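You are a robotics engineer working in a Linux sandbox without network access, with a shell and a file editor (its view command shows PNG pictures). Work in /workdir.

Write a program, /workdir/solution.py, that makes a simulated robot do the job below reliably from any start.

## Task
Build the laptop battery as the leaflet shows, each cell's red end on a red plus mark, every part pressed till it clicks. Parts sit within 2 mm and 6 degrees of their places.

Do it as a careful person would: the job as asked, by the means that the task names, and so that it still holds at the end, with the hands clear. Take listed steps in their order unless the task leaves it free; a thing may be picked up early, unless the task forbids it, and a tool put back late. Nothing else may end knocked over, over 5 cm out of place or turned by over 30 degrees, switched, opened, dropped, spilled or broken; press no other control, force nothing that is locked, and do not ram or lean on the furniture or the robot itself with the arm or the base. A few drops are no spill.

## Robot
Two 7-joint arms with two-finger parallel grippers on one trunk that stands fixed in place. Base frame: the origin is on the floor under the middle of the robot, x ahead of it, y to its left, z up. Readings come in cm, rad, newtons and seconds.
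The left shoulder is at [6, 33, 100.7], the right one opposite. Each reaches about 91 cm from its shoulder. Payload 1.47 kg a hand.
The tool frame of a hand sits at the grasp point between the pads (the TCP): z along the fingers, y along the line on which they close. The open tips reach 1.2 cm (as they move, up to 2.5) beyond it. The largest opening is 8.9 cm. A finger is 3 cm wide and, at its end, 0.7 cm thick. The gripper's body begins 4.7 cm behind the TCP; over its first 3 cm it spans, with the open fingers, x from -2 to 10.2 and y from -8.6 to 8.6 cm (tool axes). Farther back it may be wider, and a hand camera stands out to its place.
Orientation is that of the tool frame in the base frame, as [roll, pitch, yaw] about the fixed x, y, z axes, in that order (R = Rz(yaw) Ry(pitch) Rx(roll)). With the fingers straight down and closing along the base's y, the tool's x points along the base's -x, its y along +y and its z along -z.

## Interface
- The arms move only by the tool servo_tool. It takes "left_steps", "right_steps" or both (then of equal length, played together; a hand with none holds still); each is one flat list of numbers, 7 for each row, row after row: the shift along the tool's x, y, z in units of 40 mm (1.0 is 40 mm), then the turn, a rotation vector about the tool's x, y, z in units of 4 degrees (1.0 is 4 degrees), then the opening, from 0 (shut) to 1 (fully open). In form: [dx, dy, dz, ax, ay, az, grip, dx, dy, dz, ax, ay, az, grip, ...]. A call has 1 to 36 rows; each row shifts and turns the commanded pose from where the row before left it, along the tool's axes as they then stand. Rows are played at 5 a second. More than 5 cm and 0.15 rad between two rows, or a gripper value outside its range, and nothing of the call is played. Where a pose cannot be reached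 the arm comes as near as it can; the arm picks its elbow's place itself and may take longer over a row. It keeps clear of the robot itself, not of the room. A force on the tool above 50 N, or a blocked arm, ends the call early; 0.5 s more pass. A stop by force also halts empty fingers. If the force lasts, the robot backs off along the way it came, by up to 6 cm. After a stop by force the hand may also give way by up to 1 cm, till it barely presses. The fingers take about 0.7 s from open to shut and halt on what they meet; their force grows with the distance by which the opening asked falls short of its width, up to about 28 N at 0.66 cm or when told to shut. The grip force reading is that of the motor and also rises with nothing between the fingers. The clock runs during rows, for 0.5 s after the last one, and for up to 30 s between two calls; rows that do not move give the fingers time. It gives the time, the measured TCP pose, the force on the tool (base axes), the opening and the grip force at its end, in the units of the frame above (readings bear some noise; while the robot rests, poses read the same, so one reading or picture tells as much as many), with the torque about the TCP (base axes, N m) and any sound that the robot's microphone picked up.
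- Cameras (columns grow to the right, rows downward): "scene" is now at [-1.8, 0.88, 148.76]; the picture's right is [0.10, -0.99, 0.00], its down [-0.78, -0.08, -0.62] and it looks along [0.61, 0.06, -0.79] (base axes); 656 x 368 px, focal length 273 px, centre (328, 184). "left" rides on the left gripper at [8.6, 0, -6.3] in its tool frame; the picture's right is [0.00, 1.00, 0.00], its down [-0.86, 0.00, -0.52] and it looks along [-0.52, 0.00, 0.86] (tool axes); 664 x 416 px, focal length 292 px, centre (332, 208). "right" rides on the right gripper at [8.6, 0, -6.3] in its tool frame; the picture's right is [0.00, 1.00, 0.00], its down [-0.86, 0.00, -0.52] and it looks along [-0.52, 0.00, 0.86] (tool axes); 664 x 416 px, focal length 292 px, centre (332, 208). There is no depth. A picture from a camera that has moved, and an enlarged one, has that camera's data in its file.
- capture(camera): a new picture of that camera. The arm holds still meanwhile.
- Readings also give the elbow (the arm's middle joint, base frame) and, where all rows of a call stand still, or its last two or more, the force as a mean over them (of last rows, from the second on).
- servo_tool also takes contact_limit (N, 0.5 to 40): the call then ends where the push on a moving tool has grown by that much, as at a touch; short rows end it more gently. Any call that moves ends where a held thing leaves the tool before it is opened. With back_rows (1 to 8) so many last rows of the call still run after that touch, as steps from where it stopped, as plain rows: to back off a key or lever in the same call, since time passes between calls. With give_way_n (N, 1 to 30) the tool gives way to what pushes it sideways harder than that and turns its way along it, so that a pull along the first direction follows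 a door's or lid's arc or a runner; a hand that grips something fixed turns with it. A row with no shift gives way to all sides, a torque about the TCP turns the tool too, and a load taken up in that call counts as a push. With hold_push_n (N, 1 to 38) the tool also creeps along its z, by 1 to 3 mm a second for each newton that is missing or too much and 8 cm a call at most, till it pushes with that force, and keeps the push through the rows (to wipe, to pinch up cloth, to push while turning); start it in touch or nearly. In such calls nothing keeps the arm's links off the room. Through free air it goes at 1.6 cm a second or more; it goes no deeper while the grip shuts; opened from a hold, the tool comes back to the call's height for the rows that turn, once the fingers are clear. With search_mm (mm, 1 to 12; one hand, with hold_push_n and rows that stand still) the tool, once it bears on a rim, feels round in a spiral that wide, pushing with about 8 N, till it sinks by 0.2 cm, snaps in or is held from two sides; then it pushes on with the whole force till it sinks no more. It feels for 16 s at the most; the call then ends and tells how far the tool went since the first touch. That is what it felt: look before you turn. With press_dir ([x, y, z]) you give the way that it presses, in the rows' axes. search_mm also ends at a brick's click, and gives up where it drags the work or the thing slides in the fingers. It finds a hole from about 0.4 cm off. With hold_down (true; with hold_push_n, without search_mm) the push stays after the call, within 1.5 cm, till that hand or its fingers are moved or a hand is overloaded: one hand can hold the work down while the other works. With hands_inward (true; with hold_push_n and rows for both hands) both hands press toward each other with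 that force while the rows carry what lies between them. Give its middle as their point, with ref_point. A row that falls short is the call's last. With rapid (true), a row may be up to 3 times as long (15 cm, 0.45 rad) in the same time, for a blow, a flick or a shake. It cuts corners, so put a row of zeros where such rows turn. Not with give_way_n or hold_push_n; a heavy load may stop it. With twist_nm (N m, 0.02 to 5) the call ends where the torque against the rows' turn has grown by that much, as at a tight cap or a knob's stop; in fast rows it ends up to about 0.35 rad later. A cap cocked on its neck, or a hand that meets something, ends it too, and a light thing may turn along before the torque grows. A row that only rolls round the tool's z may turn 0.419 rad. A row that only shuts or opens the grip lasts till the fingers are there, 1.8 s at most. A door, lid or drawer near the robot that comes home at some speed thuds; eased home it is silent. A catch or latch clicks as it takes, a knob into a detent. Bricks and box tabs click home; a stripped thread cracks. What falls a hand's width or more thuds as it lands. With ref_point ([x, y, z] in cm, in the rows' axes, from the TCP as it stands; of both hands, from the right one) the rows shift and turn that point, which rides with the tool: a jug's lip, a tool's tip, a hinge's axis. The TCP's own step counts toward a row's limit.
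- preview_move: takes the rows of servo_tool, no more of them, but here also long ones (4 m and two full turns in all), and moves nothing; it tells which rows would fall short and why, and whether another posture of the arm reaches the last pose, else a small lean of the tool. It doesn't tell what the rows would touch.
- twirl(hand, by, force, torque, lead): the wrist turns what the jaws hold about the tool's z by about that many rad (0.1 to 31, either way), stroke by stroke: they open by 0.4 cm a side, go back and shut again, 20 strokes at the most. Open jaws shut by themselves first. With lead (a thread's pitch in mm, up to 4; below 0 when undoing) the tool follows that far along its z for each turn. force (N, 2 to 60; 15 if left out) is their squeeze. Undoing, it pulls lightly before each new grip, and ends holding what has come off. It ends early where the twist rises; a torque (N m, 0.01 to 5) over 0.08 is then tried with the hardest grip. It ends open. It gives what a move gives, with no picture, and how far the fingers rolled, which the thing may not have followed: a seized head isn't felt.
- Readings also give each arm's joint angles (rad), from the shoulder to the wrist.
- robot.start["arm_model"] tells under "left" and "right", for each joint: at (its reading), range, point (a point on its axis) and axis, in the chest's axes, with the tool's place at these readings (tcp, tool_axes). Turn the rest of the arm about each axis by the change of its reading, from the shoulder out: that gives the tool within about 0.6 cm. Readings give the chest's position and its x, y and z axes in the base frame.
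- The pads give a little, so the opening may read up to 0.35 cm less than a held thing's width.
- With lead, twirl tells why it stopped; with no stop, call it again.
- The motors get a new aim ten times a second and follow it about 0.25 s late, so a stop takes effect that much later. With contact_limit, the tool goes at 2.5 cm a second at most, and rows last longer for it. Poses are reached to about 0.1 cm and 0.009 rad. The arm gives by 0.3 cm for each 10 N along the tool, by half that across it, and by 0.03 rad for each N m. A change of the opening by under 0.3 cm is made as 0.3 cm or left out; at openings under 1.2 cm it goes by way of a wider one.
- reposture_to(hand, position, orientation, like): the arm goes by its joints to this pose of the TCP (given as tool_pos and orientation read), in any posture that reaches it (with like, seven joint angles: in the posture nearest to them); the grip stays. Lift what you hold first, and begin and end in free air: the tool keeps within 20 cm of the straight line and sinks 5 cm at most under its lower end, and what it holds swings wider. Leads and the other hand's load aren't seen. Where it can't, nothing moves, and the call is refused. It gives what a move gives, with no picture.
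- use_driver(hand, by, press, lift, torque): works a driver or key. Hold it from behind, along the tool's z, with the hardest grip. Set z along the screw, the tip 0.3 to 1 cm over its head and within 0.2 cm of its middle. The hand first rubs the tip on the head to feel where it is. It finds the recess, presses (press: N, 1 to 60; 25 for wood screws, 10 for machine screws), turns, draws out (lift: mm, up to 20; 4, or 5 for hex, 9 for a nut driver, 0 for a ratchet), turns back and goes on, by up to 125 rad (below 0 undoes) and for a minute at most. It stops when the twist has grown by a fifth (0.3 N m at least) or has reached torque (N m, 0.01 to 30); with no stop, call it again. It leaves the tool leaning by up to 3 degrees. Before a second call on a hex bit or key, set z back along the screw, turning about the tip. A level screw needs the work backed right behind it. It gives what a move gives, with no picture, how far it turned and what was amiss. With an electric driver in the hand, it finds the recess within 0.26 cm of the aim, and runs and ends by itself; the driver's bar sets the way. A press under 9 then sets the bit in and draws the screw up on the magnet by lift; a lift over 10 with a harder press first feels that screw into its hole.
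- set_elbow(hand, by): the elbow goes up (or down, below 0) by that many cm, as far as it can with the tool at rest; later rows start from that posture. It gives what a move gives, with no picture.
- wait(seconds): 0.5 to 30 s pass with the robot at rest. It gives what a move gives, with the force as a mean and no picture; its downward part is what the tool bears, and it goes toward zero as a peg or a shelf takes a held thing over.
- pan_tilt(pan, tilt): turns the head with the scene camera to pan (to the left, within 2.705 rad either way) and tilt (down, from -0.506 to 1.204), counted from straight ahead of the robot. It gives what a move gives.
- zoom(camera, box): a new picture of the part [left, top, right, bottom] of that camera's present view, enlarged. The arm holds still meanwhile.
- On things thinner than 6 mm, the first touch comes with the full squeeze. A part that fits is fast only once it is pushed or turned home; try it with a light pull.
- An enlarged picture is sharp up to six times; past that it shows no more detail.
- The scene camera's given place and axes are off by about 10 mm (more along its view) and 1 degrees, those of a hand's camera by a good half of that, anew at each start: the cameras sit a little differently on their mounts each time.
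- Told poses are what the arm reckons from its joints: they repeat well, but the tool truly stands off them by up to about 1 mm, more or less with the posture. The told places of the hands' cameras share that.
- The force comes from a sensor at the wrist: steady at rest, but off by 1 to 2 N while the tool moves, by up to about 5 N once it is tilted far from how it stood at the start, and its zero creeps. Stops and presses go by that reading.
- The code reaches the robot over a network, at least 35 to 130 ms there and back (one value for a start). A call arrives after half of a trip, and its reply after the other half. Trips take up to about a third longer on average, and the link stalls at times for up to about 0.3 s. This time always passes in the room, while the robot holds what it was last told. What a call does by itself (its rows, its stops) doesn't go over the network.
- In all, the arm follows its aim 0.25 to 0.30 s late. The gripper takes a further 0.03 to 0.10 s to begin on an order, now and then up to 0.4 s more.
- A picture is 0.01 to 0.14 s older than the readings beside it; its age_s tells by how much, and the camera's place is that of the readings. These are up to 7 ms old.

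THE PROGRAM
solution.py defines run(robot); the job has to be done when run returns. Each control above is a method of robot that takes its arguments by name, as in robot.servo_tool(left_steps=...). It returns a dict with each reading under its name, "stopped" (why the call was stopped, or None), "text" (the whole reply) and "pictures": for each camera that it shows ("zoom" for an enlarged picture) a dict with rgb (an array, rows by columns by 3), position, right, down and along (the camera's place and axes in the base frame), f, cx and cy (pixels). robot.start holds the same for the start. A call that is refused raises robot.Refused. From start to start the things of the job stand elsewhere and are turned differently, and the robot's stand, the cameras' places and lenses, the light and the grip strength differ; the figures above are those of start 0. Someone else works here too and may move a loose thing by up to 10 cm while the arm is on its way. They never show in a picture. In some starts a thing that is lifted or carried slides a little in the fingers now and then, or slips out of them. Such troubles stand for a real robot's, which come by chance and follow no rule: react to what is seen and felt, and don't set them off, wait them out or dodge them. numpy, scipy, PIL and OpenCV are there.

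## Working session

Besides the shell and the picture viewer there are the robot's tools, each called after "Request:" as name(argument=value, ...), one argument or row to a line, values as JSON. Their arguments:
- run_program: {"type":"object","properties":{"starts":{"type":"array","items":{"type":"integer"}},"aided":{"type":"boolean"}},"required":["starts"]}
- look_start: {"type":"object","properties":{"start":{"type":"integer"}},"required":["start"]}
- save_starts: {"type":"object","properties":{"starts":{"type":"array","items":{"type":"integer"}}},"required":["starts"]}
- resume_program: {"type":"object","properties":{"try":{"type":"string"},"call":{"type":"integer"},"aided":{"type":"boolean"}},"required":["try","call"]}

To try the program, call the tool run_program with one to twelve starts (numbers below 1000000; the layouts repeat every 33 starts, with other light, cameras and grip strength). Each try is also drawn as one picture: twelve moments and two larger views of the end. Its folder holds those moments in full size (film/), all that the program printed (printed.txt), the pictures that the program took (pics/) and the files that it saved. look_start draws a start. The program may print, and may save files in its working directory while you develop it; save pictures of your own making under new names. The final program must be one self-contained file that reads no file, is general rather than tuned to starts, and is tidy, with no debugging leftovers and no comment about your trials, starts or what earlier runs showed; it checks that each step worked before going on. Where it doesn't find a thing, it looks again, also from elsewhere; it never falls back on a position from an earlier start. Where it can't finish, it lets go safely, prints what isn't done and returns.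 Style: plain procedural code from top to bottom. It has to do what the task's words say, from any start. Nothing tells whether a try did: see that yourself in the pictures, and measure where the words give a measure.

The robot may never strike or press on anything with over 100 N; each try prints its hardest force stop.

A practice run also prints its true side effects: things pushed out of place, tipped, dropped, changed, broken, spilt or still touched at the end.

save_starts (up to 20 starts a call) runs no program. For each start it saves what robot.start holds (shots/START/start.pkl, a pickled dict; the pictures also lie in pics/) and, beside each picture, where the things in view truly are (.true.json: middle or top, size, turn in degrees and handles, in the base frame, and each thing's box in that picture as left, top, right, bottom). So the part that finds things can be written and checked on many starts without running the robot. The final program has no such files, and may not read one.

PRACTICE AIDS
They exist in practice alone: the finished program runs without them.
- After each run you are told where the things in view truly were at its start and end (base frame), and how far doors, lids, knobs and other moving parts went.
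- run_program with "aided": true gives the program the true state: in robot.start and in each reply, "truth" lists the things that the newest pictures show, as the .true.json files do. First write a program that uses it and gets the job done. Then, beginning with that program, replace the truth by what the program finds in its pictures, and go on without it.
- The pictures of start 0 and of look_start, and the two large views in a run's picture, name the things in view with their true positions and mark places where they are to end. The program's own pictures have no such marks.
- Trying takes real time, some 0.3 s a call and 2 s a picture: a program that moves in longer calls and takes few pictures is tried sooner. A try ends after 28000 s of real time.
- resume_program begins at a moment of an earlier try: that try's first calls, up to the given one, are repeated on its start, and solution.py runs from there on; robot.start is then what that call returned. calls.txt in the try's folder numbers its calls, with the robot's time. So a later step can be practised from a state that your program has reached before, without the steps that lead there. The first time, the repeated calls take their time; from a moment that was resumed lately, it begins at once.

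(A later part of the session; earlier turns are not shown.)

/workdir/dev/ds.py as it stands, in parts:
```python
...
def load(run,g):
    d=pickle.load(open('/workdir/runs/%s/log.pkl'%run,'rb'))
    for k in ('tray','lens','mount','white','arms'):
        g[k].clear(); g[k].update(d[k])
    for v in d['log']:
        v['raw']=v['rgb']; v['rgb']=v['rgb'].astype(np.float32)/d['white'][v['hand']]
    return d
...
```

View /workdir/pics/m.png

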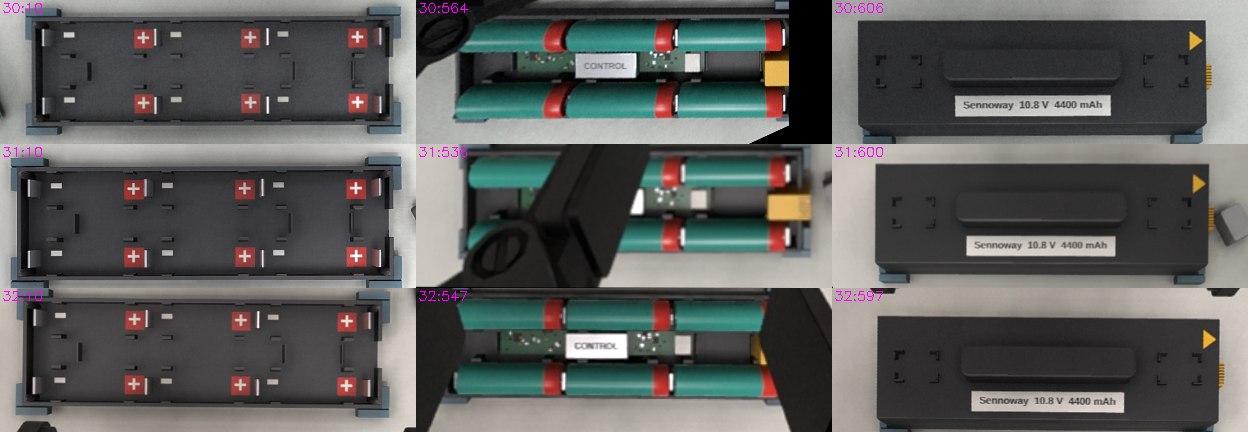

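View /workdir/pics/m2.png

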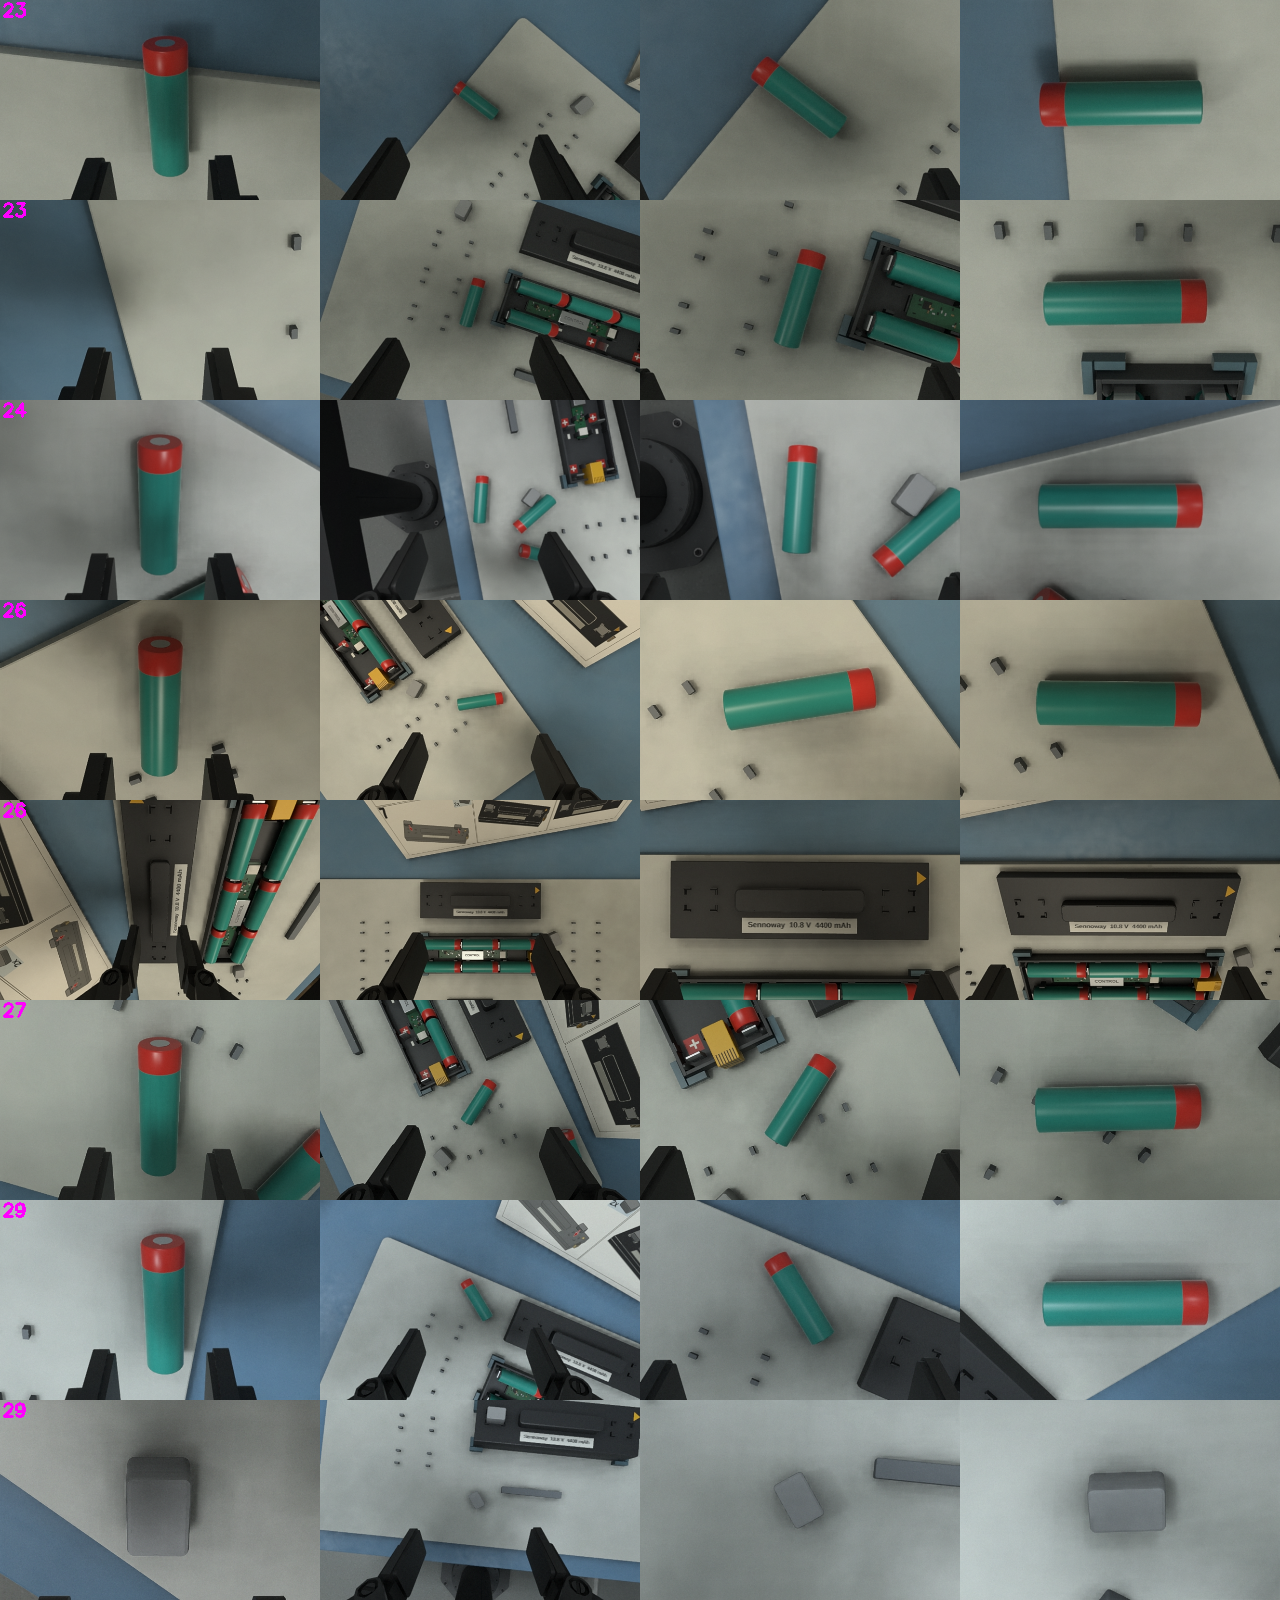

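```bash
cd /workdir && python3 - <<'EOF'
import glob, cv2, numpy as np, json
def pics(run): return sorted(glob.glob(run + '/pics/*.png'), key=lambda p: int(p.split('/')[-1].split('_')[0]))
a = pics('runs/052_start30'); b = pics('runs/052_start31')
# last two checks of each foot in 30; the lid's views in 31
sel = [a[-10], a[-9], a[-2], a[-1]]
k = [i for i, p in enumerate(b) if 'zoom' not in p][-3]
sel += b[k:k + 4]
ims = []
for p in sel:
    im = cv2.resize(cv2.imread(p), (400, 250)); cv2.putText(im, p.split('start')[1].replace('/pics', ''), (2, 16), 0, 0.55, (255, 0, 255), 1); ims.append(im)
    print(p, json.load(open(p[:-4] + '.json'))['position'])
cv2.imwrite('pics/m.png', np.vstack([np.hstack(ims[:4]), np.hstack(ims[4:])]))
EOF
md5sum solution.py runs/052_start32/solution.py runs/051_start20/solution.py; grep -n "#" solution.py | grep -v -- "-----" | cut -c1-140
```

```text
runs/052_start30/pics/663_zoom.png [61.43, 10.71, 99.82]
runs/052_start30/pics/666_zoom.png [71.09, 10.73, 97.59]
runs/052_start30/pics/719_zoom.png [61.58, -6.51, 99.82]
runs/052_start30/pics/722_zoom.png [51.95, -6.37, 97.55]
runs/052_start31/pics/536_right.png [69.94, -18.36, 101.43]
runs/052_start31/pics/538_zoom.png [69.94, -18.36, 101.43]
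runs/052_start31/pics/541_zoom.png [56.49, -18.41, 97.69]
runs/052_start31/pics/545_zoom.png [68.57, -9.92, 89.76]
9eff37d520f83866aeed6ad17defc097  solution.py
9eff37d520f83866aeed6ad17defc097  runs/052_start32/solution.py
9eff37d520f83866aeed6ad17defc097  runs/051_start20/solution.py
26:# The kit, as half sizes.
35:# The middles of the seated parts in the tray's frame, in the leaflet's order.
41:# Where the fingers may be on a part that goes into its seat: lowest corner, least and most x.
44:# Where the long parts are taken: middle, half sizes, and the axes along which the fingers may close.
47:# The sine of the sideways tilt from which the board counts as tipped.
49:# How high over its seat a part rests before it is pressed.
53:# What it adds to a grasp's cost if the part has to be set down and taken anew.
56:# The work board and what is fixed on it, in the tray's frame: x from, x to, y from, y to, top.
71:# The stretch of the bench that is mapped, and the size of the map's cells.
74:now = {}        # the newest readings
75:clicks = []     # the clicks heard from the part in work
76:arms = {}       # kinematic model of each arm
77:aim = {}        # commanded tool pose of each hand
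78:jaws = {}       # commanded opening of each hand
79:mount = {}      # told camera pose in each tool frame
80:lens = {}       # true camera pose in each told camera frame
81:white = {}      # colour of the work board in each camera
82:tray = {}       # tray pose as each hand reckons it
83:world = {}      # bench frame, leaflet, hand at work, loose and seated parts, missed grasps, laid poses
419:            # A part is carried slowly, so that it stays near if it should fall.
579:    # A touch on the tray's floor ties the heights seen to the finger tips.
658:# The convex surfaces whose outlines are fitted to the pictures.
668:# What tells a part from above: colour, least share of it, x from, x to, y from, y to.
713:        # Shaded grey has no tint, but its edges are crisper than those of shadows.
858:    # Colours that the seated parts account for are only half as telling of a loose cell.
862:    # The feet differ from the work board by a faint tint only, so the board's own tint is taken out.
876:        # Only a part of the kind in work can have come to lie on the tray.
910:            # Other dark patches can pass for the lid, so its outline has to fit well.
933:# The sides from which a part is seen, counted from its heading: for each view, two good ones
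934:# and two to make do with.
986:        # Toppled, or among other cells, a long part's ends and faces are easily mixed up.
993:        # So slight a tilt of so small a part is an error of the fit: it lies flat.
1042:    # What was nearly all in sight and did not show again is gone.
1068:        # Tipped over, these show poorly from straight above: the side views decide.
1086:        # Fins that show from no side face downward.
1088:    # Whatever else was taken to lie in the same place was a patch of this part.
1118:        # Leaned toward its bare side, a board that is held on edge falls flat.
1122:        # Stood on its end and swung past upright, a board that lay on its face topples onto its back.
1130:        # The part settles on the face through which its weight points.
1155:            # A leaning board is taken across its outermost edges, a steep one by its upper half.
1419:    # The block goes down a little ahead of its stop rib and is then slid back to it.
1433:                # Opened between the contact plates, the fingers would wedge there and lift the tray.
1535:                # A foot that lies in its seat and does not click lies on its back.
```

View /workdir/pics/m.png

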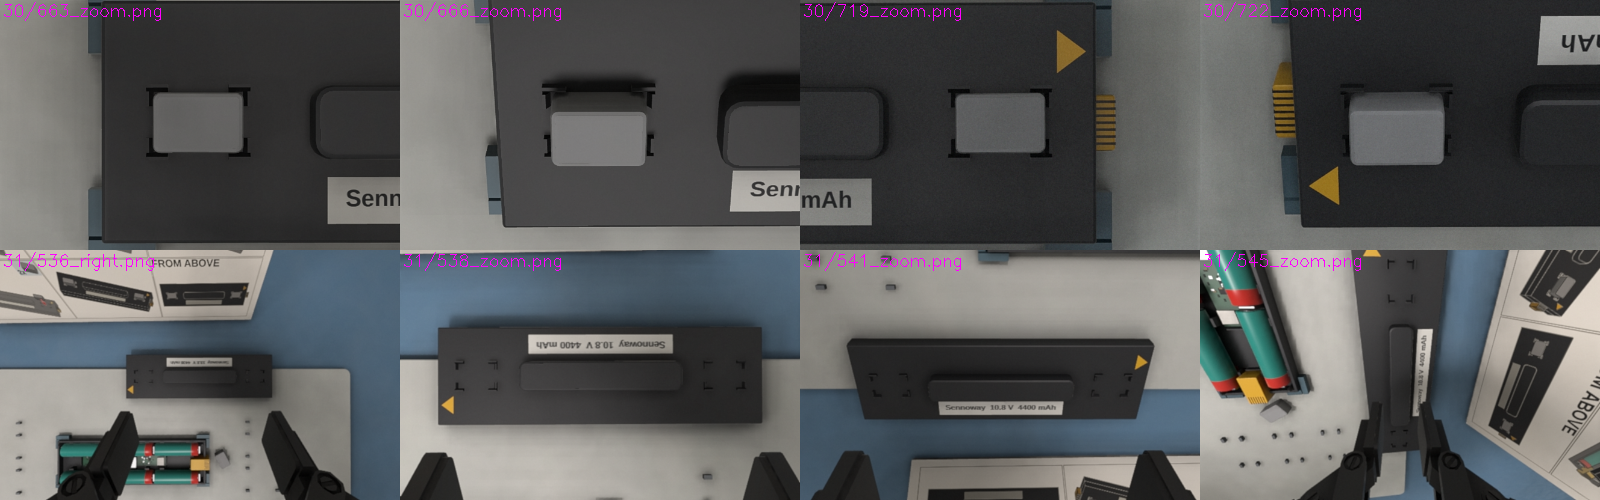

